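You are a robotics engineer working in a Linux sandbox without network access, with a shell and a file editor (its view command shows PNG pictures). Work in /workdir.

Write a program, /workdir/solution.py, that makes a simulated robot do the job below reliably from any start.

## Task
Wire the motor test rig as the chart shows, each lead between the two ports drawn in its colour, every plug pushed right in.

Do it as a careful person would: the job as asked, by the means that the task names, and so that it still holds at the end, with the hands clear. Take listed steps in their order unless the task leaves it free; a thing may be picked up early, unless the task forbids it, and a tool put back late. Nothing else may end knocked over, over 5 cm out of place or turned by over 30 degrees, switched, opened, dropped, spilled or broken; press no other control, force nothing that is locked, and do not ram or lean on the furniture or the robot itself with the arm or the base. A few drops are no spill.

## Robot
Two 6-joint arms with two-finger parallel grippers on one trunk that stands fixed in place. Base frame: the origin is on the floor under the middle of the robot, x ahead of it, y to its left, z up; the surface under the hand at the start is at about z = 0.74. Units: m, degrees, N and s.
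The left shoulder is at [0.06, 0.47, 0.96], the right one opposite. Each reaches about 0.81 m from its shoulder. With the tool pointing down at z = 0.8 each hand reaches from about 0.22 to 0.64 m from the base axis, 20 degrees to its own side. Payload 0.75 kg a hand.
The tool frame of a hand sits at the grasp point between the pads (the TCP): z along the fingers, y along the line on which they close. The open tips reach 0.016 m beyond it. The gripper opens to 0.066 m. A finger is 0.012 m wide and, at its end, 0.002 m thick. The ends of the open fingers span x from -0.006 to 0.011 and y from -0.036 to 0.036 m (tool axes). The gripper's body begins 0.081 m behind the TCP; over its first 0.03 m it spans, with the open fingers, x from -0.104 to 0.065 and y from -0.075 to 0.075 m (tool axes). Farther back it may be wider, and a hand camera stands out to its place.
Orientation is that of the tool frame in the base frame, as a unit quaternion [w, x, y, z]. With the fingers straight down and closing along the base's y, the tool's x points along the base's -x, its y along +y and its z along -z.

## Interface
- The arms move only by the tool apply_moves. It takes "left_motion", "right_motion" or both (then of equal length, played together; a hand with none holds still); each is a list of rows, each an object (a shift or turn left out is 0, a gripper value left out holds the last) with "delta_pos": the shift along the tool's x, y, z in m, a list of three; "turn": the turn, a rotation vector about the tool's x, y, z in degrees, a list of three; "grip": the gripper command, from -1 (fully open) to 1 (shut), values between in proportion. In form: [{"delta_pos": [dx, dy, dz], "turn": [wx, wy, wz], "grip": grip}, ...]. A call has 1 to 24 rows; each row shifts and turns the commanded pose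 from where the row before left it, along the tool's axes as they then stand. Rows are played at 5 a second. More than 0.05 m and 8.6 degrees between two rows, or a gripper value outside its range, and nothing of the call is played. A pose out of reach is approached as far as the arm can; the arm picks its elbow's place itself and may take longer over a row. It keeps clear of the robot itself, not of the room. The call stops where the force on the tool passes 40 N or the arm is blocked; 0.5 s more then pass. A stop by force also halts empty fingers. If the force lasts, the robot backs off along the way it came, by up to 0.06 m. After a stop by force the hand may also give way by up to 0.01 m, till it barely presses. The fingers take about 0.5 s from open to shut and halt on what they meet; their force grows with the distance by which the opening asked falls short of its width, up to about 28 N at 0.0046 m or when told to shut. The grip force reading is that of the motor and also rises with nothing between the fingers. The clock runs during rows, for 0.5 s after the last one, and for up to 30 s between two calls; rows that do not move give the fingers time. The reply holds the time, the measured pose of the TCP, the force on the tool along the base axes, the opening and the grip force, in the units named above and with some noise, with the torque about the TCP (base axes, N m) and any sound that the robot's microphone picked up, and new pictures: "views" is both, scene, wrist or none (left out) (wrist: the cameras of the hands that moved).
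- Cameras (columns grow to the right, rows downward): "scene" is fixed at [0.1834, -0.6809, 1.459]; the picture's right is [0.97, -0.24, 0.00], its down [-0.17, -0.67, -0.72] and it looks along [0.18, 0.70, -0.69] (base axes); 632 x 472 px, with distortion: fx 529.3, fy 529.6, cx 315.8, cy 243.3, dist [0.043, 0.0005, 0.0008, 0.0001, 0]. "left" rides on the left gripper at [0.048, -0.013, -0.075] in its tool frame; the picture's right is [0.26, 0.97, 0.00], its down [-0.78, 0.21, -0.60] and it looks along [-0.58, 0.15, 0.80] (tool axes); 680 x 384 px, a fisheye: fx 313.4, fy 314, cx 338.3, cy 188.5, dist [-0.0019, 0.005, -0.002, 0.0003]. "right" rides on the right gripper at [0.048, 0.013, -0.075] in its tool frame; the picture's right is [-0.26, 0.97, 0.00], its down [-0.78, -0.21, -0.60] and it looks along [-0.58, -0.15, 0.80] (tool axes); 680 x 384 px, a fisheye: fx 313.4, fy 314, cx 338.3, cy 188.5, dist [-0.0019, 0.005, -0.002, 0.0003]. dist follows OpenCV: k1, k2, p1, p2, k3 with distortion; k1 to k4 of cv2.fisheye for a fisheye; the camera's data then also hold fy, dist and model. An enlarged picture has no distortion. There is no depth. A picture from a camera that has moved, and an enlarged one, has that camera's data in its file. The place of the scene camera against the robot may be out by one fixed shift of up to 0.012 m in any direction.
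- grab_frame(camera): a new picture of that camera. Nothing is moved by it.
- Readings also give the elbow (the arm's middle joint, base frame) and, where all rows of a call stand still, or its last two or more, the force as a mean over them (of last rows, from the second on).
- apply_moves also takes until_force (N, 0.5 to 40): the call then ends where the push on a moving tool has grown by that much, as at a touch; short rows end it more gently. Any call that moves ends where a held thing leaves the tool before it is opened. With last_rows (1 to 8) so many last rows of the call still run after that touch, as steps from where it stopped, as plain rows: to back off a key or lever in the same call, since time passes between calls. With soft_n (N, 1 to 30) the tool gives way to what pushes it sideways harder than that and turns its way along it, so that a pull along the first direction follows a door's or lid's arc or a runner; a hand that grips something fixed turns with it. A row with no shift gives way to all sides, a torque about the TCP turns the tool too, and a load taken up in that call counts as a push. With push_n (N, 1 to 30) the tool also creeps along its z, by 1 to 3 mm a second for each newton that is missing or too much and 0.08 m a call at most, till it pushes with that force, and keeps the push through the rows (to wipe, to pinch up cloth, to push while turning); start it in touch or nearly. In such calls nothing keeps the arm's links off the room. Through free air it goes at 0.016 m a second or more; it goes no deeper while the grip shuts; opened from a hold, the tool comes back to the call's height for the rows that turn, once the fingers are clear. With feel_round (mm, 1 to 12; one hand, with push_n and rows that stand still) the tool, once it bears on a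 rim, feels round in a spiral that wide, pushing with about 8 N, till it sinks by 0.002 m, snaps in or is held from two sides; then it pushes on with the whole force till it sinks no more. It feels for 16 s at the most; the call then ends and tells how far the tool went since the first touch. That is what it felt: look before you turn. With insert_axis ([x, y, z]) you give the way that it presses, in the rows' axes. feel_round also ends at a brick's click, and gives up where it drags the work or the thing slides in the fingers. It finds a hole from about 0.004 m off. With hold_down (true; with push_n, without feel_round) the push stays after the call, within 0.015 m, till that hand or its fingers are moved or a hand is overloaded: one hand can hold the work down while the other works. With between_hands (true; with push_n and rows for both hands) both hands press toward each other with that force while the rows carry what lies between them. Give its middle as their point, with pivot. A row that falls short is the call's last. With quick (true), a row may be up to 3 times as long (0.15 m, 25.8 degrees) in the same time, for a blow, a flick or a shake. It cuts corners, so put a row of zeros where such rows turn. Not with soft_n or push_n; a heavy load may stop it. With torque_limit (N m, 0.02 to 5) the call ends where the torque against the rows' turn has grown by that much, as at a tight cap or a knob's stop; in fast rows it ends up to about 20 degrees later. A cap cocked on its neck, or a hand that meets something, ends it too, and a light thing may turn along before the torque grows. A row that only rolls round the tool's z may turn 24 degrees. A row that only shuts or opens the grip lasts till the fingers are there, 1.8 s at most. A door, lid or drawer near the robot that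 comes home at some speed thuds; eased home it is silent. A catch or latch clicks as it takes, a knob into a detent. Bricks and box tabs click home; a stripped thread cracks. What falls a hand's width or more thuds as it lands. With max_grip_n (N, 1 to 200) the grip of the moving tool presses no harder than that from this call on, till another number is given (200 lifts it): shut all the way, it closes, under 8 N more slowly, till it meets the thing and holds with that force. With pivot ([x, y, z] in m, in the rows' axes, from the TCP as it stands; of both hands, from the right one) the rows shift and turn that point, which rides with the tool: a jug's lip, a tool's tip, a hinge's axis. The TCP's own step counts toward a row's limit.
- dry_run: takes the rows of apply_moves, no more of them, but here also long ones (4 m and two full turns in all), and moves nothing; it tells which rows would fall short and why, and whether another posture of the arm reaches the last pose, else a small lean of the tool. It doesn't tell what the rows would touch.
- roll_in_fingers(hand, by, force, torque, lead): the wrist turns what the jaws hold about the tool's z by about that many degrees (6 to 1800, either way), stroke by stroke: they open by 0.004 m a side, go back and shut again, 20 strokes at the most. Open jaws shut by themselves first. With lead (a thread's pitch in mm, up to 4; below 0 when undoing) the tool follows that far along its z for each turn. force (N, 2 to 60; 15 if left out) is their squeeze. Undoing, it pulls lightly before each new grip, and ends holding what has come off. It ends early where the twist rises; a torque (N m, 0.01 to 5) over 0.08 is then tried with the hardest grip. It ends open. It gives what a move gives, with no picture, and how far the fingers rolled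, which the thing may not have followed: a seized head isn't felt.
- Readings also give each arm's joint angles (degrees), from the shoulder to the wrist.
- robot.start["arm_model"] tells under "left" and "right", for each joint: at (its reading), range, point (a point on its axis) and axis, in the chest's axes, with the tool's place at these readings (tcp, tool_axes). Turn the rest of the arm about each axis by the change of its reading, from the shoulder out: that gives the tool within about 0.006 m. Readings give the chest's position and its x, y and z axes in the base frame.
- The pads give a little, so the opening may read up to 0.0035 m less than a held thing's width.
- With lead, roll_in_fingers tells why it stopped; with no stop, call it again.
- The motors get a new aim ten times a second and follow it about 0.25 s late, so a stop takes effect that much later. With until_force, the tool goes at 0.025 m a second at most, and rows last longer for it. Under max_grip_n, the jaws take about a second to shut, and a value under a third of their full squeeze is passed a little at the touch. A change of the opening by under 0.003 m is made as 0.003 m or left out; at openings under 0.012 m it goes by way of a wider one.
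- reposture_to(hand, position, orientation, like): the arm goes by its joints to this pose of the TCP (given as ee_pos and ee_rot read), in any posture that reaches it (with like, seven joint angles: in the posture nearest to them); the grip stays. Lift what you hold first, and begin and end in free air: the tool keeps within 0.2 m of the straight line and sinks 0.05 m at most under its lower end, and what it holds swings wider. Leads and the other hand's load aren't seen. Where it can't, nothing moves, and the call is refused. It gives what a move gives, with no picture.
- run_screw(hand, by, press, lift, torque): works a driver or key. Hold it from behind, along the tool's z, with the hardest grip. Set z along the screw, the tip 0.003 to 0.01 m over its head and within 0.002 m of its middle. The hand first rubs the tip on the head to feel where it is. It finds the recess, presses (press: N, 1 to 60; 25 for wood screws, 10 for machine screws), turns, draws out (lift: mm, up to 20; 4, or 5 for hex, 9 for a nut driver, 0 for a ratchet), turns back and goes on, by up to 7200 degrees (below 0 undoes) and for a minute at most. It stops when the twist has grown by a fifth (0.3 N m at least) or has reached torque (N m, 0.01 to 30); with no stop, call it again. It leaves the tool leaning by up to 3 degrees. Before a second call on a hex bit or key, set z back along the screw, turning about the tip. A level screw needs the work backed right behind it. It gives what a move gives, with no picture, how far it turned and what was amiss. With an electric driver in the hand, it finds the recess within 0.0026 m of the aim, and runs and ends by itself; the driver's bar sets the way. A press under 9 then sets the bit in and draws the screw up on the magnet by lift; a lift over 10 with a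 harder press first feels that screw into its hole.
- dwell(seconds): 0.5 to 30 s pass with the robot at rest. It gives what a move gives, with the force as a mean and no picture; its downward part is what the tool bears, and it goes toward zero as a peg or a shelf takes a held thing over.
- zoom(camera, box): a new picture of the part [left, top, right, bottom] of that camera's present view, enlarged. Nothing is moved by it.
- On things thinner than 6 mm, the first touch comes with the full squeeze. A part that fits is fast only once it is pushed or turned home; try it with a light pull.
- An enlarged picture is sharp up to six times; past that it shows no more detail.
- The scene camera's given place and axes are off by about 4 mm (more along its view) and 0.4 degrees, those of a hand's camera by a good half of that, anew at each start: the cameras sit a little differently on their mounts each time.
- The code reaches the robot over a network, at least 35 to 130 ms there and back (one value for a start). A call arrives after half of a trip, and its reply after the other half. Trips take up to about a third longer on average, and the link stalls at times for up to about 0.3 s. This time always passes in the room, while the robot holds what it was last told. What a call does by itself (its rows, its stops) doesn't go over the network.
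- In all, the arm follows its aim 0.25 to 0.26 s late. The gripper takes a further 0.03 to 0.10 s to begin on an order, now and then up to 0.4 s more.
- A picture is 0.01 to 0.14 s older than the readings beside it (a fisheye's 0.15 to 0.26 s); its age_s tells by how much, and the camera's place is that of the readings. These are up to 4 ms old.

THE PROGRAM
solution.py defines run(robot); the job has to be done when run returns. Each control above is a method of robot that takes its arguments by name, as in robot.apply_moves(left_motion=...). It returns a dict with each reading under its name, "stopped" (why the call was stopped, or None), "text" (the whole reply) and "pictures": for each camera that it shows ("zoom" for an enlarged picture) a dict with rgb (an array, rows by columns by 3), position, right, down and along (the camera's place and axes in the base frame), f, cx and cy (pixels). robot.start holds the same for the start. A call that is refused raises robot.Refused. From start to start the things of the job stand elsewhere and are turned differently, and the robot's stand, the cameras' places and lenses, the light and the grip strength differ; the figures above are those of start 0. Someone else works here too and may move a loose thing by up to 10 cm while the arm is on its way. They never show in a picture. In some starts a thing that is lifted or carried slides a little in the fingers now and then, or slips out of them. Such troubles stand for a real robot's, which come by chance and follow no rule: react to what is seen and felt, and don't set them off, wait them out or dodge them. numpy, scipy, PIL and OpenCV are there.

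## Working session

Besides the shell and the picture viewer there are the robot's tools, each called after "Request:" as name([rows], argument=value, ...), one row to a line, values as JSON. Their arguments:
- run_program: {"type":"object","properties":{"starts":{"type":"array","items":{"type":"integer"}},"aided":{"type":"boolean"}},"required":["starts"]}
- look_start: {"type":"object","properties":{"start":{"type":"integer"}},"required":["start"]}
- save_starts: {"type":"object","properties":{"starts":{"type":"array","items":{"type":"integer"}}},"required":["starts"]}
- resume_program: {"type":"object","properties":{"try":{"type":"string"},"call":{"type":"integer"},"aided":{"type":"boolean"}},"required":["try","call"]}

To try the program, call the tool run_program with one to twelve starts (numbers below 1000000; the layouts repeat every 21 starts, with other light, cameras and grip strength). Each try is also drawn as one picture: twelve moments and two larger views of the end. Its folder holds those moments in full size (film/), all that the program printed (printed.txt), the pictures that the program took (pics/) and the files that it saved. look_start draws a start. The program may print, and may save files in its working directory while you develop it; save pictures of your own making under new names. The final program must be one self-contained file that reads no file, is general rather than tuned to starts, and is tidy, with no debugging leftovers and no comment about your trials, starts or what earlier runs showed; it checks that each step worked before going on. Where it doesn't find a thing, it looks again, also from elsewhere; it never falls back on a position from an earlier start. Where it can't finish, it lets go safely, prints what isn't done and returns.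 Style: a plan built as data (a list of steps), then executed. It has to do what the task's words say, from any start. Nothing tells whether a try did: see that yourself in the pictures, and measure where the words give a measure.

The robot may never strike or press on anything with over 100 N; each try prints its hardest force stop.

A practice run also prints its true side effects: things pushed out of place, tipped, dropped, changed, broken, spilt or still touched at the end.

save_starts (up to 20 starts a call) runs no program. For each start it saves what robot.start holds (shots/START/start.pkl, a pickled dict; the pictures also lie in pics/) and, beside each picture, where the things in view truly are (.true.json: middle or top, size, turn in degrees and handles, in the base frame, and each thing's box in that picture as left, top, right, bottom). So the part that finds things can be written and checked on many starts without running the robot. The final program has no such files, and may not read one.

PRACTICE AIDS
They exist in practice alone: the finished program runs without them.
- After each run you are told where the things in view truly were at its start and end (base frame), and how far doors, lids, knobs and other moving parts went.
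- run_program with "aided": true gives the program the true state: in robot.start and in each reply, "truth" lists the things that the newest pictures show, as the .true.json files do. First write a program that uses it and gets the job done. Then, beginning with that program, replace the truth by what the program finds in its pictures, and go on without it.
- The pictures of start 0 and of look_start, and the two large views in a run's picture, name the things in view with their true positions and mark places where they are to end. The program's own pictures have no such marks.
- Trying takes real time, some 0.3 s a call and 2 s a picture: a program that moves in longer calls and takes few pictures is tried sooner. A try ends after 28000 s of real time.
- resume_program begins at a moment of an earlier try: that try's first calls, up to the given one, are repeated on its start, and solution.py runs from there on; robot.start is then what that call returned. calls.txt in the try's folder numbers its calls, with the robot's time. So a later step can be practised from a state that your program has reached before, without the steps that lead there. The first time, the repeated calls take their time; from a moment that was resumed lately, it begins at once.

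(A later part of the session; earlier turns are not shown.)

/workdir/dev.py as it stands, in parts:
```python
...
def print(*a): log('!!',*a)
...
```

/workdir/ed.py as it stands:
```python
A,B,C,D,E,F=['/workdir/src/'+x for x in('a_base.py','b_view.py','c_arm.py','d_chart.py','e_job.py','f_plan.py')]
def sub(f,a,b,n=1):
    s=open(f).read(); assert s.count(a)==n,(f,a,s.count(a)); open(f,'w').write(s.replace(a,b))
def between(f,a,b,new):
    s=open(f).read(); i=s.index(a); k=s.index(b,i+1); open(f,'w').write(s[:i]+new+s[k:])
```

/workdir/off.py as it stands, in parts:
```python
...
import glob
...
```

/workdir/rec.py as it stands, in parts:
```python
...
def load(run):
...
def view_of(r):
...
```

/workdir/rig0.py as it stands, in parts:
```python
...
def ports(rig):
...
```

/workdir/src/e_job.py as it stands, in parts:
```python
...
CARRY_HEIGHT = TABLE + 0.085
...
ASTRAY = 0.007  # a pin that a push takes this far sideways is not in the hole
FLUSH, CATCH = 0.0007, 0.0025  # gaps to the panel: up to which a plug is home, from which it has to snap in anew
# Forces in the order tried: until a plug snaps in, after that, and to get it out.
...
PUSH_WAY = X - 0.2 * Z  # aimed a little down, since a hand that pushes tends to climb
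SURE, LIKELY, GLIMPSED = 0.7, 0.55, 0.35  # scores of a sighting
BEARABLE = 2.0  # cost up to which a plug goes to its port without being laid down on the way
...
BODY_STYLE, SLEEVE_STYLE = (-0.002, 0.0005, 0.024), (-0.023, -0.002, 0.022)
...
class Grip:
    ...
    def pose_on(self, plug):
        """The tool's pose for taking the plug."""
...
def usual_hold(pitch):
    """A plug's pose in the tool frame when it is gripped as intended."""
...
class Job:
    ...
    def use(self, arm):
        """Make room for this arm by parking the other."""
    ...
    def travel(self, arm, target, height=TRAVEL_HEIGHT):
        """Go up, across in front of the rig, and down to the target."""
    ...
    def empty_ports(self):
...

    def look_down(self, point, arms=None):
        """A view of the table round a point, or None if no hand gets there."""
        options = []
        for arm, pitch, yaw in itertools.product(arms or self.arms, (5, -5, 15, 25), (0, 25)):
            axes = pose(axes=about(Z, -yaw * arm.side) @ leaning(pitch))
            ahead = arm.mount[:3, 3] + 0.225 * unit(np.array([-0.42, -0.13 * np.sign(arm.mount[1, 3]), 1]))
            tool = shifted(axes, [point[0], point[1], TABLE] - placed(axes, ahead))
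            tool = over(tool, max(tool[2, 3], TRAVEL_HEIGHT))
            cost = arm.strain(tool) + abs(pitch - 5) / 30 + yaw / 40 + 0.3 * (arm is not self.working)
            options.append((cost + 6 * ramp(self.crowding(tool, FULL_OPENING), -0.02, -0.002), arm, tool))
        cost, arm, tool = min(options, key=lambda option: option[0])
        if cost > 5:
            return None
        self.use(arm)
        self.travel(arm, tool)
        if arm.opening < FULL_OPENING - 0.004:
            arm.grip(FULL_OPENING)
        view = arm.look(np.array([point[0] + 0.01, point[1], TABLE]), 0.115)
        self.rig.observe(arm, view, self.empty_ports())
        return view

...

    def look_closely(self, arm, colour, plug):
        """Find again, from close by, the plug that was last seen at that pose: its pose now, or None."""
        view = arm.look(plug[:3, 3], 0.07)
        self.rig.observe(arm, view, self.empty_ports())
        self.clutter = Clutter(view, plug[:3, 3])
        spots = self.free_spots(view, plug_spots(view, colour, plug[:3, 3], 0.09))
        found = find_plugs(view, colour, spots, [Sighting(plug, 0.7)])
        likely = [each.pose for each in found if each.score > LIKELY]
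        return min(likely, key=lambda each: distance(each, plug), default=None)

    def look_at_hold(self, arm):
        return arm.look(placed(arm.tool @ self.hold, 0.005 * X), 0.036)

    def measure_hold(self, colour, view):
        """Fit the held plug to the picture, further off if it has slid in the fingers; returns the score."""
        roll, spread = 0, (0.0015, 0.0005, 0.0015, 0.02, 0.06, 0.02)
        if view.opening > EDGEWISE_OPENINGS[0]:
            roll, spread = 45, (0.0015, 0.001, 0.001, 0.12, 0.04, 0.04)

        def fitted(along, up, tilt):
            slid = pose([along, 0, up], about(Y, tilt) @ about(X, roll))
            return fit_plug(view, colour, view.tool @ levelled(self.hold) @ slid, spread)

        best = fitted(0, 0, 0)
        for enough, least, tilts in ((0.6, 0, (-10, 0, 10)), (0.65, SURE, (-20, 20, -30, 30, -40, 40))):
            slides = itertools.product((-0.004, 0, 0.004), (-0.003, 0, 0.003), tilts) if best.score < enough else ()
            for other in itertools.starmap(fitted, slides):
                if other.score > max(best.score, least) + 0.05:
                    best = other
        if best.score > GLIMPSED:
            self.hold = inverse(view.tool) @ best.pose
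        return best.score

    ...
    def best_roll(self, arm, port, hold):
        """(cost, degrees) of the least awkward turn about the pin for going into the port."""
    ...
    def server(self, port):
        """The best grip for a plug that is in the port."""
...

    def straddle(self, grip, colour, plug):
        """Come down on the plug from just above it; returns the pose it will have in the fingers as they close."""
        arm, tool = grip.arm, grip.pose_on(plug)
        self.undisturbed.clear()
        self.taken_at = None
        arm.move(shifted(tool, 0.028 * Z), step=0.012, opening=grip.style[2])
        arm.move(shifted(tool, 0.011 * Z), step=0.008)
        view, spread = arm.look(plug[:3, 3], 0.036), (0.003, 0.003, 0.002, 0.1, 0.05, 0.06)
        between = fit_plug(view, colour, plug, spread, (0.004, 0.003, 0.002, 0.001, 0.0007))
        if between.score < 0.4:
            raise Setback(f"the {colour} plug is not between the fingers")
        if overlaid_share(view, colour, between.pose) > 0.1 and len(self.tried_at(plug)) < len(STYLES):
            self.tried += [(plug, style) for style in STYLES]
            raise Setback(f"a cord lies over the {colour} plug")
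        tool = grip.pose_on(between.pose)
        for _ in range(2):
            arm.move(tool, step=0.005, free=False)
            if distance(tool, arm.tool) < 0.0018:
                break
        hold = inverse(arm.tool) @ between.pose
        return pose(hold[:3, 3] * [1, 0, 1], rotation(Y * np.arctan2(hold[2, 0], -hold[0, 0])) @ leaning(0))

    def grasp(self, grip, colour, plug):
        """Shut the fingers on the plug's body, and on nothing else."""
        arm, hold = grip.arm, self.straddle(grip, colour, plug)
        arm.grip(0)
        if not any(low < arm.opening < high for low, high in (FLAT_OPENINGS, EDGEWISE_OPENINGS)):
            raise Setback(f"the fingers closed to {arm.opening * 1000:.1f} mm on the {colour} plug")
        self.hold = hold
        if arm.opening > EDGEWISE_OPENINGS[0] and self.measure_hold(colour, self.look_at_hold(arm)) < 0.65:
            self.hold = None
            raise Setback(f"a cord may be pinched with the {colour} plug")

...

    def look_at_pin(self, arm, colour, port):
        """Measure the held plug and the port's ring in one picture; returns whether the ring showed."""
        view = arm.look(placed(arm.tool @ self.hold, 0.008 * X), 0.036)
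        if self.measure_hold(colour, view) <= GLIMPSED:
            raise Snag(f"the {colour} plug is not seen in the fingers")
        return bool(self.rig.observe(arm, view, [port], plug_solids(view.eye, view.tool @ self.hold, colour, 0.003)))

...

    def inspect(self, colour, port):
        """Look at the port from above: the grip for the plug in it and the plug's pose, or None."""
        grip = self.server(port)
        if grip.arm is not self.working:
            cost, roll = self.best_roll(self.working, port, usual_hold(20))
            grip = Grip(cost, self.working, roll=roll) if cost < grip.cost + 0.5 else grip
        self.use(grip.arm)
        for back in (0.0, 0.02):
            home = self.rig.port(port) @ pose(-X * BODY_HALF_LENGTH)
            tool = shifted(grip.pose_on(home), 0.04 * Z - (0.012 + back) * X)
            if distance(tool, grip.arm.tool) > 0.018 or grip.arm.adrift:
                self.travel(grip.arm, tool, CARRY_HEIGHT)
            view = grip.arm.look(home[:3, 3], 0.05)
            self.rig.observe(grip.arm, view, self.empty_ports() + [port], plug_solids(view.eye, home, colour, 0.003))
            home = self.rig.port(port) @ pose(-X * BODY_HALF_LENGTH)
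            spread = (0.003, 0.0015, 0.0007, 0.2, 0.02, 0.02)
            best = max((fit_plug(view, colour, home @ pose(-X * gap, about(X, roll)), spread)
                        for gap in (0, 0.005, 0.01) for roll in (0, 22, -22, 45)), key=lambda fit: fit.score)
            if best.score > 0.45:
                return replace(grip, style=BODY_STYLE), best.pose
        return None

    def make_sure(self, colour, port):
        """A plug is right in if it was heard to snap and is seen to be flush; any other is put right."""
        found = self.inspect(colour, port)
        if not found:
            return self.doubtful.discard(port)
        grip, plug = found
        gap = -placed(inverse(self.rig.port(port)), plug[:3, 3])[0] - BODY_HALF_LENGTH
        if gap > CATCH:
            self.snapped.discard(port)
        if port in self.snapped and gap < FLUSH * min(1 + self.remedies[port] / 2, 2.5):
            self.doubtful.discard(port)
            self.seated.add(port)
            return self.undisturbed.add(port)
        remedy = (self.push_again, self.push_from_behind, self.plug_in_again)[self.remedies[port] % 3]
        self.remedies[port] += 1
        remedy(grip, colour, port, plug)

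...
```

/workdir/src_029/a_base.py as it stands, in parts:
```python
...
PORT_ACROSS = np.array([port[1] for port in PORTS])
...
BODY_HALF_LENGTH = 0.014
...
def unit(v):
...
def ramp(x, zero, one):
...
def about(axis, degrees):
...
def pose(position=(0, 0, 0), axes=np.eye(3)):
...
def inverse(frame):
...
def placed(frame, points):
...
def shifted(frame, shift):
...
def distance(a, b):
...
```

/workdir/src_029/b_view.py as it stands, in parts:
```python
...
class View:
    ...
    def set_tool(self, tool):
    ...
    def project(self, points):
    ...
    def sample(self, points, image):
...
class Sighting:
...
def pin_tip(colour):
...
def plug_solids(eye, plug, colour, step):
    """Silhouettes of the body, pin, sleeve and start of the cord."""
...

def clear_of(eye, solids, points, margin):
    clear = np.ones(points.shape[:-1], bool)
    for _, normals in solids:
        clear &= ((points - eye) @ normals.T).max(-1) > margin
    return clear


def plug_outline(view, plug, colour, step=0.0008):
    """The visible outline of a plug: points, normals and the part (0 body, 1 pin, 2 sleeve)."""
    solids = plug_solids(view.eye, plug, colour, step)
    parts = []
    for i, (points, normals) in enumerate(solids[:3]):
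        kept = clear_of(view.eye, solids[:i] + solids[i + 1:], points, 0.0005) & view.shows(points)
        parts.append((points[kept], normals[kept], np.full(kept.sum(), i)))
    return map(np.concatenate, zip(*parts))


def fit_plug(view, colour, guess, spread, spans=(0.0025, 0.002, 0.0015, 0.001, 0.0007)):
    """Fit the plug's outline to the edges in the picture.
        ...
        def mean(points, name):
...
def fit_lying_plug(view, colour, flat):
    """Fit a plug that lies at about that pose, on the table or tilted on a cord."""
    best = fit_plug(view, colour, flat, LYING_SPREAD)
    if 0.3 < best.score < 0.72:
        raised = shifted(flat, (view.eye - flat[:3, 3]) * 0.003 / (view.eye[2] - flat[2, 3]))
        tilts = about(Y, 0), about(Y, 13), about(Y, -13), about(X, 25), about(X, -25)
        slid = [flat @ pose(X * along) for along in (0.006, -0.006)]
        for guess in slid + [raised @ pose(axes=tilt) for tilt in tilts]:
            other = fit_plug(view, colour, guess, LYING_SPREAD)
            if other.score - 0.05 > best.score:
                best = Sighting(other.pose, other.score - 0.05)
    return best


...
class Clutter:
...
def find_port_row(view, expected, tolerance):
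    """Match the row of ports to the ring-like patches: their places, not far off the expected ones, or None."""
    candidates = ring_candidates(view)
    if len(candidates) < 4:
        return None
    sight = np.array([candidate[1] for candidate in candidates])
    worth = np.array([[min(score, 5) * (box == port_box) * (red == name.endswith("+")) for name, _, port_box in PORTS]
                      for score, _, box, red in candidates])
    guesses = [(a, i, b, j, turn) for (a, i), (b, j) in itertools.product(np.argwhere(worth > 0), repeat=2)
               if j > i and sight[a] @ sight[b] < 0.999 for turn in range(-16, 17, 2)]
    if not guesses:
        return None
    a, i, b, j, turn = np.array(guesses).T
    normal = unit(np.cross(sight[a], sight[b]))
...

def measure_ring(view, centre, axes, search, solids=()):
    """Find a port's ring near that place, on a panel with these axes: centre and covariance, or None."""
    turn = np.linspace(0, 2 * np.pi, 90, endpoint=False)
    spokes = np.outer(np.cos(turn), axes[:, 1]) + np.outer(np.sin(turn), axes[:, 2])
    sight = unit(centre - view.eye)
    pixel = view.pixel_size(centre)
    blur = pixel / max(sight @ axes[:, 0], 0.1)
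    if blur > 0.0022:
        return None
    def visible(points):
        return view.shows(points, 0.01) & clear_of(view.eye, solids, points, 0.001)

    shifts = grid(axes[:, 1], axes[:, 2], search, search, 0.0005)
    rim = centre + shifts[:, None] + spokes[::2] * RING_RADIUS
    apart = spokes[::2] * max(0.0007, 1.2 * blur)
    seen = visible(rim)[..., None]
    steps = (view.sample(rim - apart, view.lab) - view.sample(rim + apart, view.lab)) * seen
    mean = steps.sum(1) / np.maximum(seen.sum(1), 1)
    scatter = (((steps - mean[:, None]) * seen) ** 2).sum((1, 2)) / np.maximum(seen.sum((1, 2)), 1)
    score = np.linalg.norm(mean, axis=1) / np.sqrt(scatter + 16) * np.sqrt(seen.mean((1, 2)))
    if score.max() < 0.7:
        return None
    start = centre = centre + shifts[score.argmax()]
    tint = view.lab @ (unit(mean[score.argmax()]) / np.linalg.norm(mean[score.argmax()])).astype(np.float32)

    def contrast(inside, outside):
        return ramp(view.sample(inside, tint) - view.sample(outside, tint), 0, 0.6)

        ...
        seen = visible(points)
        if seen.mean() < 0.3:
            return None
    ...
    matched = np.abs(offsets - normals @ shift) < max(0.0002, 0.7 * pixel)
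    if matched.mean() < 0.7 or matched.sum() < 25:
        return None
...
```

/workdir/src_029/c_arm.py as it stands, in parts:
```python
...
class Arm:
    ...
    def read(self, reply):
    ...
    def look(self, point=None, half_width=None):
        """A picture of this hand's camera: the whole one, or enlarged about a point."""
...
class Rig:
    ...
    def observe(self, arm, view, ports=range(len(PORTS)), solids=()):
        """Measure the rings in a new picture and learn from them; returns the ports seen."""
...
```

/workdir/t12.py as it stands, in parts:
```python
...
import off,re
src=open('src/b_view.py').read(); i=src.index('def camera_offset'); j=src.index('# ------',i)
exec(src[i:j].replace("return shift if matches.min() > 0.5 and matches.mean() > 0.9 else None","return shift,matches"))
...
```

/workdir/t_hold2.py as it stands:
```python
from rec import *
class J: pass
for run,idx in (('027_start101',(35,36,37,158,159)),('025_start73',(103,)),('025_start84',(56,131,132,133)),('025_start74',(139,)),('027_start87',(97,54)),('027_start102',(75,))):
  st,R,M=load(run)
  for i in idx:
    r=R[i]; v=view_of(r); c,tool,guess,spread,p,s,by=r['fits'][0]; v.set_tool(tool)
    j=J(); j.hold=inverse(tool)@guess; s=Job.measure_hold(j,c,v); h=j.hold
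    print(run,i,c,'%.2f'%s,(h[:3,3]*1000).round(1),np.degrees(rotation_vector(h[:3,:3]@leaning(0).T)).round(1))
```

View /workdir/v/a.png

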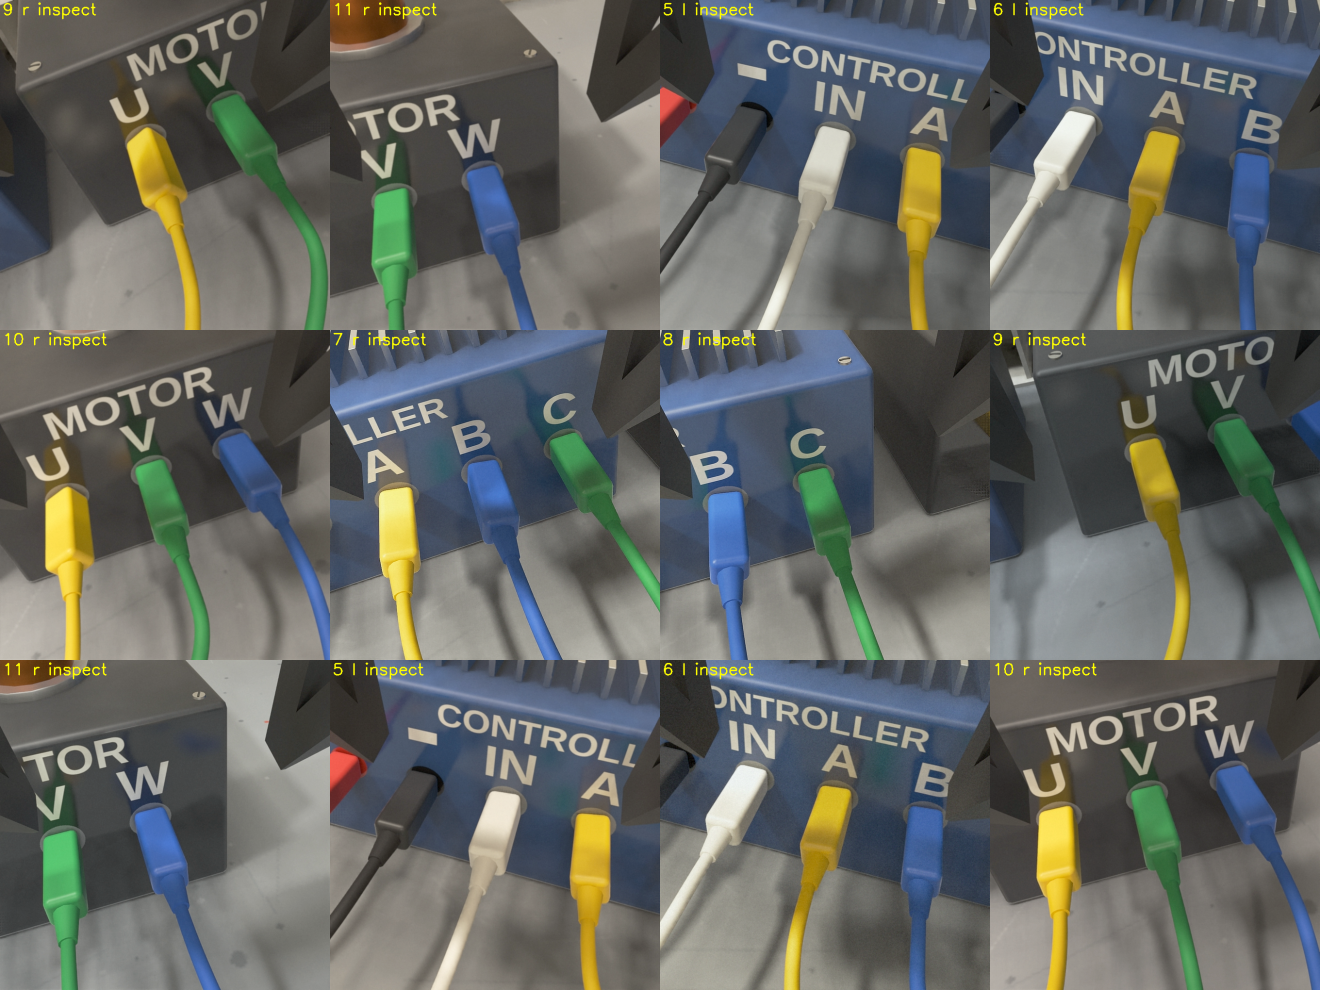

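```bash
cd /workdir && cat > t_insp.py <<'EOF'
from rec import *
import glob,collections,inspect as I
src=open('src/b_view.py').read(); src=src[src.index('def measure_ring'):]
def variant(*subs):
    s=src
    for a,b in subs: assert a in s,a; s=s.replace(a,b)
    for k in range(4): s=s.replace('return None\n','return %d\n'%k,1)
    g=dict(globals()); exec(s,g); return g['measure_ring']
VAR={'now':variant(),
 'm.6':variant(('points, 0.001)','points, 0.0006)')),
 'few':variant(('seen.mean() < 0.3','seen.mean() < 0.2'),('matched.sum() < 25','matched.sum() < 17')),
 'few+m':variant(('points, 0.001)','points, 0.0006)'),('seen.mean() < 0.3','seen.mean() < 0.2'),('matched.sum() < 25','matched.sum() < 17')),
 'few+s':variant(('score.max() < 0.7','score.max() < 0.5'),('seen.mean() < 0.3','seen.mean() < 0.2'),('matched.sum() < 25','matched.sum() < 17')),
 'all':variant(('points, 0.001)','points, 0.0006)'),('score.max() < 0.7','score.max() < 0.5'),('seen.mean() < 0.3','seen.mean() < 0.2'),('matched.sum() < 25','matched.sum() < 17'))}
C=collections.defaultdict(collections.Counter); D=collections.defaultdict(list)
for f in sorted(glob.glob('runs/028*/rec.pkl')):
    st,R,M=pickle.load(open(f,'rb'))
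    for i,r in enumerate(R):
        if r['by']!='inspect' or not r['fits']: continue
        best=max(r['fits'],key=lambda x:x[5])
        if best[5]<.45 or r['seen']: continue
        v=view_of(r); rig=r['rig']; ports=[rig@pose([0,-a,.045]) for a in PORT_ACROSS]
        port=int(np.argmin([distance(p,best[4]) for p in ports]))
        home=ports[port]@pose(-X*.014)
        for name,fn in VAR.items():
          for nm,body in (('',home),('/fit',best[4])):
            res=fn(v,ports[port][:3,3],rig[:3,:3],.003,plug_solids(v.eye,body,best[0],.003))
            C[name+nm][res if isinstance(res,int) else 'ok']+=1
            if not isinstance(res,int):
                sight=unit(ports[port][:3,3]-v.eye); d=best[4][:3,3]+.014*rig[:3,0]-res[0]
                d-=sight*d[2]/sight[2]; D[name+nm].append(d@rig[:3,0]*1000)
for k in C: print(k,dict(C[k]),'x %.2f sd %.2f'%(np.mean(D[k] or [0]),np.std(D[k] or [0])),np.round(np.percentile(D[k] or [0],[0,5,95,100]),1))
EOF
python3 t_insp.py
```

```text
now {3: 90, 'ok': 6} x -0.08 sd 0.21 [-0.5 -0.4  0.   0. ]
now/fit {3: 88, 'ok': 8} x -0.09 sd 0.23 [-0.6 -0.5  0.1  0.1]
m.6 {3: 92, 'ok': 4} x -0.11 sd 0.25 [-0.5 -0.5  0.1  0.1]
m.6/fit {3: 90, 'ok': 6} x -0.09 sd 0.21 [-0.5 -0.4  0.1  0.1]
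few {3: 90, 'ok': 6} x -0.08 sd 0.21 [-0.5 -0.4  0.   0. ]
few/fit {3: 88, 'ok': 8} x -0.09 sd 0.23 [-0.6 -0.5  0.1  0.1]
few+m {3: 92, 'ok': 4} x -0.11 sd 0.25 [-0.5 -0.5  0.1  0.1]
few+m/fit {3: 90, 'ok': 6} x -0.09 sd 0.21 [-0.5 -0.4  0.1  0.1]
few+s {3: 90, 'ok': 6} x -0.08 sd 0.21 [-0.5 -0.4  0.   0. ]
few+s/fit {3: 88, 'ok': 8} x -0.09 sd 0.23 [-0.6 -0.5  0.1  0.1]
all {3: 92, 'ok': 4} x -0.11 sd 0.25 [-0.5 -0.5  0.1  0.1]
all/fit {3: 90, 'ok': 6} x -0.09 sd 0.21 [-0.5 -0.4  0.1  0.1]
```

```bash
cd /workdir && python3 - <<'EOF'
s=open('t_insp.py').read()
i=s.index("VAR={"); k=s.index("C=collections")
s=s[:i]+'''VAR={'%.2f/%d'%(a,b):variant(('matched.mean() < 0.7','matched.mean() < %f'%a),('matched.sum() < 25','matched.sum() < %d'%b)) for a,b in((.7,25),(.6,25),(.5,25),(.5,20),(.4,20),(.3,15))}
'''+s[k:]
s=s.replace("(('',home),('/fit',best[4]))","(('',home),)")
open('t_insp.py','w').write(s)
EOF
python3 t_insp.py; cat > t_insp2.py <<'EOF'
from rec import *
import glob
src=open('src/b_view.py').read(); src=src[src.index('def measure_ring'):]
src=src.replace("    if matched.mean() < 0.7","    KEEP[:]=[points[seen],normals,offsets,matched,strength]\n    if matched.mean() < 0.7"); KEEP=[]; exec(src)
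ims=[]
for f in sorted(glob.glob('runs/028*/rec.pkl')):
    st,R,M=pickle.load(open(f,'rb')); n=0
    for i,r in enumerate(R):
        if r['by']!='inspect' or not r['fits']: continue
        best=max(r['fits'],key=lambda x:x[5])
        if best[5]<.45 or r['seen']: continue
        n+=1
        if n!=1+len(ims)%5: continue
        v=view_of(r); rig=r['rig']; ports=[rig@pose([0,-a,.045]) for a in PORT_ACROSS]
        port=int(np.argmin([distance(p,best[4]) for p in ports])); home=ports[port]@pose(-X*.014)
        measure_ring(v,ports[port][:3,3],rig[:3,:3],.003,plug_solids(v.eye,home,best[0],.003))
        P,N,O,Mt,S=KEEP; c=v.project(ports[port][:3,3]).round().astype(int)
        im=cv2.resize(((v.rgb[c[1]-75:c[1]+75,c[0]-75:c[0]+75,::-1]/255.)**.7*255).astype(np.uint8),None,fx=2,fy=2,interpolation=cv2.INTER_CUBIC)
        for u,m in zip((v.project(P+N*O[:,None])-c+75.25)*2,Mt): cv2.circle(im,tuple(u.round().astype(int).tolist()),1,(0,255,0) if m else (0,0,255),-1)
        ims.append(im[::-1,::-1].copy()); break
G(ims,4,'v/a.png')
EOF
python3 t_insp2.py
```

```text
0.70/25 {3: 90, 'ok': 6} x -0.08 sd 0.21 [-0.5 -0.4  0.   0. ]
0.60/25 {3: 62, 'ok': 34} x -0.16 sd 0.15 [-0.5 -0.4  0.   0.1]
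0.50/25 {'ok': 54, 3: 42} x -0.10 sd 0.45 [-0.5 -0.4  0.   3. ]
0.50/20 {'ok': 54, 3: 42} x -0.10 sd 0.45 [-0.5 -0.4  0.   3. ]
0.40/20 {'ok': 57, 3: 39} x 0.00 sd 0.68 [-0.5 -0.4  0.5  3.2]
0.30/15 {'ok': 84, 3: 12} x 0.66 sd 1.13 [-0.5 -0.4  2.5  3.2]
```

View /workdir/v/a.png

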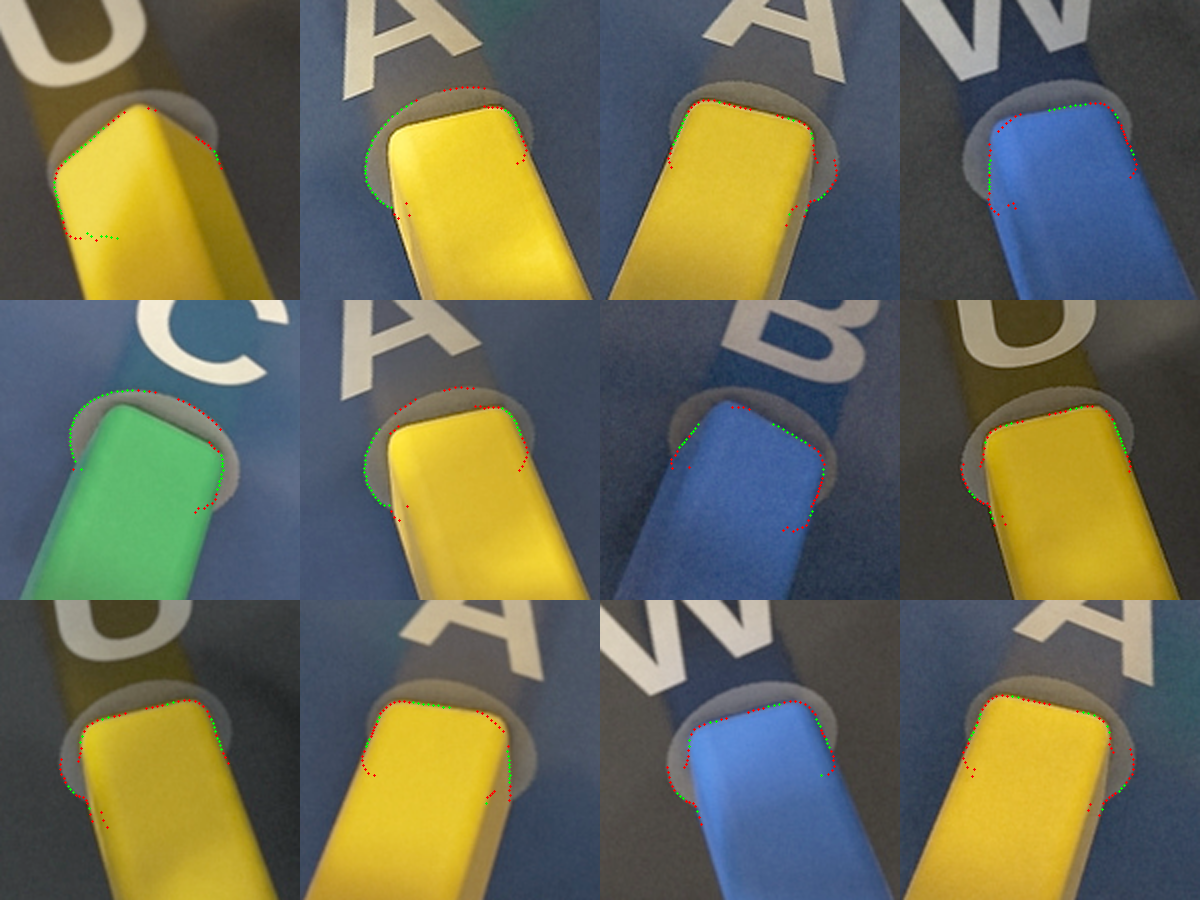

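```bash
cd /workdir && python3 - <<'EOF'
s=open('t_insp.py').read()
i=s.index("VAR={"); k=s.index("C=collections")
s=s[:i]+'''CT='return ramp(view.sample(inside, tint) - view.sample(outside, tint), 0, 0.6)'
def m(a): return (CT,CT+' * clear_of(view.eye, solids, inside, %f)'%a)
VAR={'now':variant(),'mask.2':variant(m(.0002)),'mask.4':variant(m(.0004)),'mask0':variant(m(0)),
 'mask.3+rim':variant(m(.0003),('seen = visible(rim)[..., None]','seen = visible(rim - apart)[..., None]')),
 'mask.3+rim.5':variant(m(.0003),('seen = visible(rim)[..., None]','seen = visible(rim - apart)[..., None]'),('points, 0.001)','points, 0.0006)')),
}
'''+s[k:]
s=s.replace("(('',home),)","(('',home),('/fit',best[4]))").replace("if best[5]<.45 or r['seen']: continue","if best[5]<.45: continue")
open('t_insp.py','w').write(s)
EOF
python3 t_insp.py
```

```text
now {'ok': 167, 3: 165} x 0.18 sd 0.54 [-1.4 -0.2  1.8  2.4]
now/fit {'ok': 168, 3: 164} x 0.18 sd 0.54 [-1.4 -0.2  1.8  2.4]
mask.2 {'ok': 168, 3: 164} x 0.18 sd 0.54 [-1.4 -0.2  1.8  2.4]
mask.2/fit {'ok': 168, 3: 164} x 0.18 sd 0.54 [-1.4 -0.2  1.8  2.4]
mask.4 {'ok': 168, 3: 164} x 0.18 sd 0.54 [-1.4 -0.2  1.8  2.4]
mask.4/fit {'ok': 168, 3: 164} x 0.18 sd 0.54 [-1.4 -0.2  1.8  2.4]
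mask0 {'ok': 167, 3: 165} x 0.18 sd 0.54 [-1.4 -0.2  1.8  2.4]
mask0/fit {'ok': 168, 3: 164} x 0.18 sd 0.54 [-1.4 -0.2  1.8  2.4]
mask.3+rim {'ok': 178, 3: 154} x 0.17 sd 0.53 [-1.4 -0.2  1.7  2.4]
mask.3+rim/fit {'ok': 179, 3: 153} x 0.17 sd 0.53 [-1.4 -0.2  1.7  2.4]
mask.3+rim.5 {'ok': 169, 3: 163} x 0.18 sd 0.54 [-1.4 -0.2  1.8  2.4]
mask.3+rim.5/fit {'ok': 170, 3: 162} x 0.18 sd 0.54 [-1.4 -0.2  1.8  2.4]
```

```bash
cd /workdir && sed -n 158,172p src/b_view.py && python3 - <<'EOF'
s=open('t_insp.py').read()
i=s.index("VAR={"); k=s.index("C=collections")
s=s[:i]+'''def clear_of(eye, solids, points, margin):
    clear = np.ones(points.shape[:-1], bool)
    for rim, normals in solids:
        clear &= ((points - eye) @ normals.T - ((rim - eye) * normals).sum(1)).max(-1) > margin
    return clear
FEW=(('seen.mean() < 0.3','seen.mean() < 0.2'),('matched.sum() < 25','matched.sum() < 17'))
RIM=('seen = visible(rim)[..., None]','seen = visible(rim - apart)[..., None]')
VAR={'fix':variant(),'fix+mask':variant(m(.0003)),'fix+mask+few':variant(m(.0003),*FEW),'fix+few':variant(*FEW),
 'fix+mask+few.6':variant(m(.0002),*FEW,('points, 0.001)','points, 0.0006)')),
 'fix+mask+few+rim.6':variant(m(.0002),RIM,*FEW,('points, 0.001)','points, 0.0006)')),
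}
'''+s[k:]
open('t_insp.py','w').write(s)
EOF
python3 t_insp.py
```

```text
def plug_solids(eye, plug, colour, step):
    """Silhouettes of the body, pin, sleeve and start of the cord."""
    length, radius = pin_size(colour)
    half = np.array([BODY_HALF_LENGTH, BODY_HALF_WIDTH, BODY_HALF_WIDTH]) - BODY_ROUNDING
    turn = np.linspace(0, 2 * np.pi, 12, endpoint=False)
    circle, rear = np.c_[0 * turn, np.cos(turn), np.sin(turn)], -X * BODY_HALF_LENGTH
    solids = (
        (np.array(list(itertools.product((-1, 1), repeat=3))) * half, BODY_ROUNDING),
        (np.array([-rear, -rear + X * (length - radius)]), radius),
        (np.r_[rear + 0.0043 * circle, rear - X * SLEEVE_LENGTH + 0.0027 * circle], 0.0),
        (np.array([rear, rear - X * 0.025]), 0.0022),
    )
    return [outline(eye, placed(plug, corners), rounding, step) for corners, rounding in solids]

fix {'ok': 278, 2: 44, 3: 7, 1: 3} x 0.10 sd 0.44 [-1.4 -0.2  0.5  2.4]
fix/fit {'ok': 279, 2: 46, 3: 7} x 0.02 sd 0.15 [-1.4 -0.2  0.2  0.3]
fix+mask {'ok': 308, 2: 20, 3: 1, 1: 3} x 0.09 sd 0.43 [-1.4 -0.3  0.3  2.4]
fix+mask/fit {'ok': 318, 2: 14} x 0.03 sd 0.14 [-1.4 -0.2  0.2  0.3]
fix+mask+few {'ok': 326, 2: 2, 1: 3, 3: 1} x 0.09 sd 0.45 [-1.4 -0.3  0.3  2.7]
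fix+mask+few/fit {'ok': 332} x 0.10 sd 0.39 [-1.4 -0.2  0.3  2.3]
fix+few {'ok': 313, 3: 7, 2: 9, 1: 3} x 0.09 sd 0.44 [-1.4 -0.3  0.3  2.4]
fix+few/fit {'ok': 317, 2: 13, 3: 2} x 0.10 sd 0.39 [-1.4 -0.2  0.3  2.3]
fix+mask+few.6 {'ok': 324, 3: 7, 1: 1} x 0.07 sd 0.42 [-1.4 -0.2  0.3  2.4]
fix+mask+few.6/fit {'ok': 332} x 0.10 sd 0.40 [-1.4 -0.2  0.3  2.4]
fix+mask+few+rim.6 {'ok': 326, 3: 4, 1: 2} x 0.08 sd 0.44 [-1.4 -0.3  0.3  2.9]
fix+mask+few+rim.6/fit {'ok': 332} x 0.10 sd 0.40 [-1.4 -0.2  0.3  2.4]
```

```bash
cd /workdir && cat > t_fix.py <<'EOF'
from rec import *
import off,glob,collections
old_clear=off.clear_of
def new_clear(eye, solids, points, margin):
    clear = np.ones(points.shape[:-1], bool)
    for rim, normals in solids:
        clear &= ((points - eye) @ normals.T - ((rim - eye) * normals).sum(1)).max(-1) > margin
    return clear
src=open('src/b_view.py').read(); src=src[src.index('def measure_ring'):]
CT='return ramp(view.sample(inside, tint) - view.sample(outside, tint), 0, 0.6)'
g=dict(vars(off)); g['clear_of']=new_clear; exec(src.replace(CT,CT+' * clear_of(view.eye, solids, inside, 0.0003)'),g); new_ring=g['measure_ring']
C=collections.Counter(); D=collections.defaultdict(list)
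for f in sorted(glob.glob('runs/028*/rec.pkl'))[::2]+sorted(glob.glob('runs/029*/rec.pkl'))[::2]:
    st,R,M=pickle.load(open(f,'rb'))
    for i,r in enumerate(R):
        if not r['fits']: continue
        v=view_of(r); best=max(r['fits'],key=lambda x:x[5])
        if r['by']=='look_at_pin' and r['rings']:
            tool,c,axes,res=r['rings'][0]; v.set_tool(tool); sol=plug_solids(v.eye,best[4],best[0],.003)
            a=measure_ring(v,c,axes,.003,sol); b=new_ring(v,c,axes,.003,sol); C['ring',a is not None,b is not None]+=1
            if a and b: s=unit(c-v.eye); D['ringdiff'].append(np.linalg.norm(np.cross(a[0]-b[0],s))*1000)
            if b and not a: s=unit(c-v.eye); D['ringnew-vs-expected'].append(np.linalg.norm(np.cross(c-b[0],s))*1000)
            if b and a: D['ringboth-vs-expected'].append(np.linalg.norm(np.cross(c-b[0],s))*1000)
        fits=[best] if r['by'] in('look_at_pin','look_at_hold','straddle','inspect') else r['fits'][::5]
        for colour,tool,guess,spread,p,score,by in fits:
            v.set_tool(tool); k=((.004,.003,.002,.001,.0007),) if r['by']=='straddle' else ()
            off.clear_of=old_clear; a=fit_plug(v,colour,guess,spread,*k); off.clear_of=new_clear; b=fit_plug(v,colour,guess,spread,*k); off.clear_of=old_clear
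            key=r['by']+(' %.1f'%(int(a.score*5)/5) if r['by'] in('look_down','look_closely') else '')
            D[key+' dscore'].append(b.score-a.score)
            if a.score>.6: D[key+' dtip'].append(np.linalg.norm((placed(inverse(a.pose)@b.pose,pin_tip(colour)))[1:])*1000)
print(dict(C))
for k in sorted(D): print(k,len(D[k]),np.percentile(D[k],[1,10,50,90,99]).round(2))
EOF
python3 t_fix.py
```

```text
{('ring', True, True): 416, ('ring', False, True): 22, ('ring', False, False): 7}
inspect dscore 363 [-0.24 -0.06  0.06  0.08  0.17]
inspect dtip 310 [0.   0.01 0.04 0.81 1.62]
look_at_hold dscore 168 [0.05 0.11 0.15 0.18 0.2 ]
look_at_hold dtip 167 [0.   0.01 0.02 0.05 0.14]
look_at_pin dscore 445 [0.04 0.09 0.13 0.17 0.2 ]
look_at_pin dtip 445 [0.   0.01 0.03 0.06 0.18]
look_closely 0.0 dscore 94 [-0.05 -0.04  0.    0.05  0.1 ]
look_closely 0.2 dscore 85 [-0.06 -0.02  0.03  0.09  0.37]
look_closely 0.4 dscore 218 [-0.11  0.03  0.08  0.12  0.2 ]
look_closely 0.6 dscore 210 [-0.01  0.03  0.08  0.11  0.13]
look_closely 0.6 dtip 204 [0.   0.03 0.1  0.32 1.8 ]
look_closely 0.8 dscore 189 [0.02 0.05 0.08 0.1  0.12]
look_closely 0.8 dtip 189 [0.   0.01 0.05 0.14 0.32]
look_down 0.0 dscore 461 [-0.05 -0.03  0.01  0.05  0.16]
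look_down 0.2 dscore 637 [-0.08 -0.02  0.03  0.07  0.27]
look_down 0.4 dscore 562 [-0.1   0.02  0.07  0.12  0.25]
look_down 0.6 dscore 296 [-0.01  0.04  0.08  0.12  0.15]
look_down 0.6 dtip 289 [0.01 0.02 0.07 0.35 1.22]
look_down 0.8 dscore 160 [-0.    0.04  0.07  0.09  0.13]
look_down 0.8 dtip 160 [0.01 0.03 0.09 0.24 0.52]
ringboth-vs-expected 416 [0.03 0.1  0.33 1.04 1.78]
ringdiff 416 [0.   0.   0.01 0.02 0.06]
ringnew-vs-expected 22 [0.13 0.15 0.31 0.66 0.89]
straddle dscore 189 [0.02 0.06 0.09 0.11 0.16]
straddle dtip 183 [0.   0.01 0.02 0.07 0.24]
```

```bash
cd /workdir && python3 - <<'EOF'
from ed import *
between(B,'def clear_of(','def plug_outline','''def clear_of(eye, solids, points, margin):
    """Which points lie outside all these silhouettes by the margin."""
    clear = np.ones(points.shape[:-1], bool)
    for rim, normals in solids:
        clear &= ((points - eye) @ normals.T - ((rim - eye) * normals).sum(1)).max(-1) > margin
    return clear


''')
sub(B,'''        return ramp(view.sample(inside, tint) - view.sample(outside, tint), 0, 0.6)
''','''        step = view.sample(inside, tint) - view.sample(outside, tint)
        return ramp(step, 0, 0.6) * clear_of(view.eye, solids, inside, 0.0003)
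''')
sub(B,'0.3 < best.score < 0.72','0.33 < best.score < 0.8')
sub(E,'SURE, LIKELY, GLIMPSED = 0.7, 0.55, 0.35','SURE, LIKELY, GLIMPSED = 0.75, 0.6, 0.4')
sub(E,'[Sighting(plug, 0.7)]','[Sighting(plug, 0.7)]')
sub(E,'((0.6, 0, (-10, 0, 10)), (0.65, SURE, (-20, 20, -30, 30, -40, 40)))','((0.7, 0, (-10, 0, 10)), (SURE, 0.8, (-20, 20, -30, 30, -40, 40)))')
sub(E,'if between.score < 0.4:','if between.score < 0.45:')
sub(E,'self.look_at_hold(arm)) < 0.65:','self.look_at_hold(arm)) < SURE:')
between(E,'    def inspect(self','    def make_sure','''    def fit_plugged(self, view, colour, port):
        """Fit a plug that is in the port, wholly or in part; the port's height tells how far away it is."""
        home, spread = self.rig.port(port) @ pose(-X * BODY_HALF_LENGTH), (0.003, 0.0015, 0.0007, 0.2, 0.02, 0.02)
        best = max((fit_plug(view, colour, home @ pose(-X * gap, about(X, roll)), spread)
                    for gap in (0, 0.005, 0.01) for roll in (0, 22, -22, 45)), key=lambda fit: fit.score)
        sight = best.pose[:3, 3] - view.eye
        return Sighting(shifted(best.pose, sight * (home[2, 3] - best.pose[2, 3]) / sight[2]), best.score)

    def inspect(self, colour, port):
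        """Look at the port from above: the grip for the plug in it and the plug's pose, or None."""
        grip, found = self.server(port), None
        if grip.arm is not self.working:
            cost, roll = self.best_roll(self.working, port, usual_hold(20))
            grip = Grip(cost, self.working, roll=roll) if cost < grip.cost + 0.5 else grip
        self.use(grip.arm)
        for back in (0.0, 0.02):
            home = self.rig.port(port) @ pose(-X * BODY_HALF_LENGTH)
            tool = shifted(grip.pose_on(home), 0.04 * Z - (0.012 + back) * X)
            if distance(tool, grip.arm.tool) > 0.018 or grip.arm.adrift or back:
                self.travel(grip.arm, tool, CARRY_HEIGHT)
            view = grip.arm.look(home[:3, 3], 0.05)
            solids = plug_solids(view.eye, self.fit_plugged(view, colour, port).pose, colour, 0.003)
            rings = self.rig.observe(grip.arm, view, self.empty_ports() + [port], solids)
            plug = self.fit_plugged(view, colour, port)
            if plug.score > 0.5:
                found = replace(grip, style=BODY_STYLE), plug.pose
                if rings:
                    break
        return found

''')
sub(E,'FLUSH, CATCH = 0.0007, 0.0025','FLUSH, CATCH = 0.0006, 0.0028')
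EOF
cat > t_cmp.py <<'EOF'
import pickle,glob,sys,numpy as np,cv2,collections
cv2.setNumThreads(1)
def mod(d):
    g={}
    for f in sorted(glob.glob(d+'/[a-e]_*.py')): exec(compile(open(f).read(),f,'exec'),g)
    return g
__import__('sys').modules['builtins']
O,N=mod('src_029'),mod('src')
def view(g,r):
    p=dict(rgb=cv2.imdecode(r['rgb'],1),f=r['focal'][0],fy=r['focal'][1],cx=r['middle'][0],cy=r['middle'][1])
    if r['lens'] is not None: p.update(model='fisheye',dist=r['lens'])
    return g['View'](p,r['tool'],r['mount'],r['opening'])
out=[]
for f in sorted(glob.glob('runs/02[89]*/rec.pkl'))[int(sys.argv[1])::2]:
    st,R,M=pickle.load(open(f,'rb'))
    for i,r in enumerate(R):
        if r['by'] not in('look_down','look_closely') or not r['fits'] or i%2: continue
        for colour in {x[0] for x in r['fits']}:
            res=[]
            for g in(O,N):
                v=view(g,r); rig=r['rig']
                spots=[s for s in g['plug_spots'](v,colour,r['point'],.17) if g['placed'](g['inverse'](rig),s)[0]<-.02]
                res.append([(p.pose,p.score) for p in g['find_plugs'](v,colour,spots)])
            out.append((f,i,colour,res))
pickle.dump(out,open(f'cmp{sys.argv[1]}.pkl','wb'))
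EOF
(python3 t_cmp.py 0 & python3 t_cmp.py 1; wait); cat > t_cmp2.py <<'EOF'
from rec import *
import collections
out=pickle.load(open('cmp0.pkl','rb'))+pickle.load(open('cmp1.pkl','rb'))
C=collections.Counter(); DIS=[]
lv=lambda s,a,b: 2 if s>a else 1 if s>b else 0
for f,i,colour,(o,n) in out:
    for p,s in n:
        m=[(q,t) for q,t in o if distance(p,q)<.011]; t=max([t for q,t in m],default=0); flip=bool(m) and m[0][0][:3,0]@p[:3,0]<0
        k=(lv(t,.7,.55),lv(s,.75,.6)); C[k]+=1
        if flip and max(k)>0: C['flip',k]+=1
        if k[0]!=k[1] or flip and max(k)>0: DIS.append((k,f,i,colour,p,s,t,flip))
print(sorted(C.items(),key=str)); pickle.dump(DIS,open('dis.pkl','wb'))
EOF
python3 t_cmp2.py; python3 t_hold2.py
```

```text
[(('flip', (0, 1)), 1), (('flip', (1, 0)), 3), ((0, 0), 1515), ((0, 1), 4), ((1, 0), 8), ((1, 1), 16), ((1, 2), 6), ((2, 1), 8), ((2, 2), 643)]
027_start101 35 white 0.77 [-0.6  0.6 12.5] [-0.4 40.  -0.6]
027_start101 36 white 0.92 [ 1.9  0.2 18.5] [ -1.4 -11.   -0.2]
027_start101 37 white 0.80 [-2.5  0.7 14. ] [-0.6 43.6 -1.6]
027_start101 158 black 0.56 [ 1.   0.4 14.4] [ 0.1 20.7  0.6]
027_start101 159 black 0.69 [ 1.   0.3 14.4] [ 0.2 20.7  0.5]
025_start73 103 white 0.50 [-0.9  0.2 11.7] [ 0.1 43.6  0. ]
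025_start84 56 white 0.57 [ 0.4  0.2 14.4] [ 0.2 19.6  0.3]
025_start84 131 blue 0.62 [-2.3 -0.3 13.9] [-0.1 16.2 -1.4]
025_start84 132 blue 0.60 [-2.7 -0.4 14.8] [-0.2 14.9 -1.8]
025_start84 133 blue 0.56 [-2.7 -0.4 14.7] [-0.2 14.7 -1.9]
025_start74 139 blue 0.67 [ 6.8  0.3 11.5] [ 0.  15.1 -0.1]
027_start87 97 yellow 0.65 [-4.  -0.1 20.8] [ 0.1 20.4  0.2]
027_start87 54 white 0.60 [-4.5  0.4 16.3] [ 0.  20.5 -0.8]
027_start102 75 blue 0.71 [ 4.6 -0.4 13.1] [ 0.  16.3 -0.3]
```

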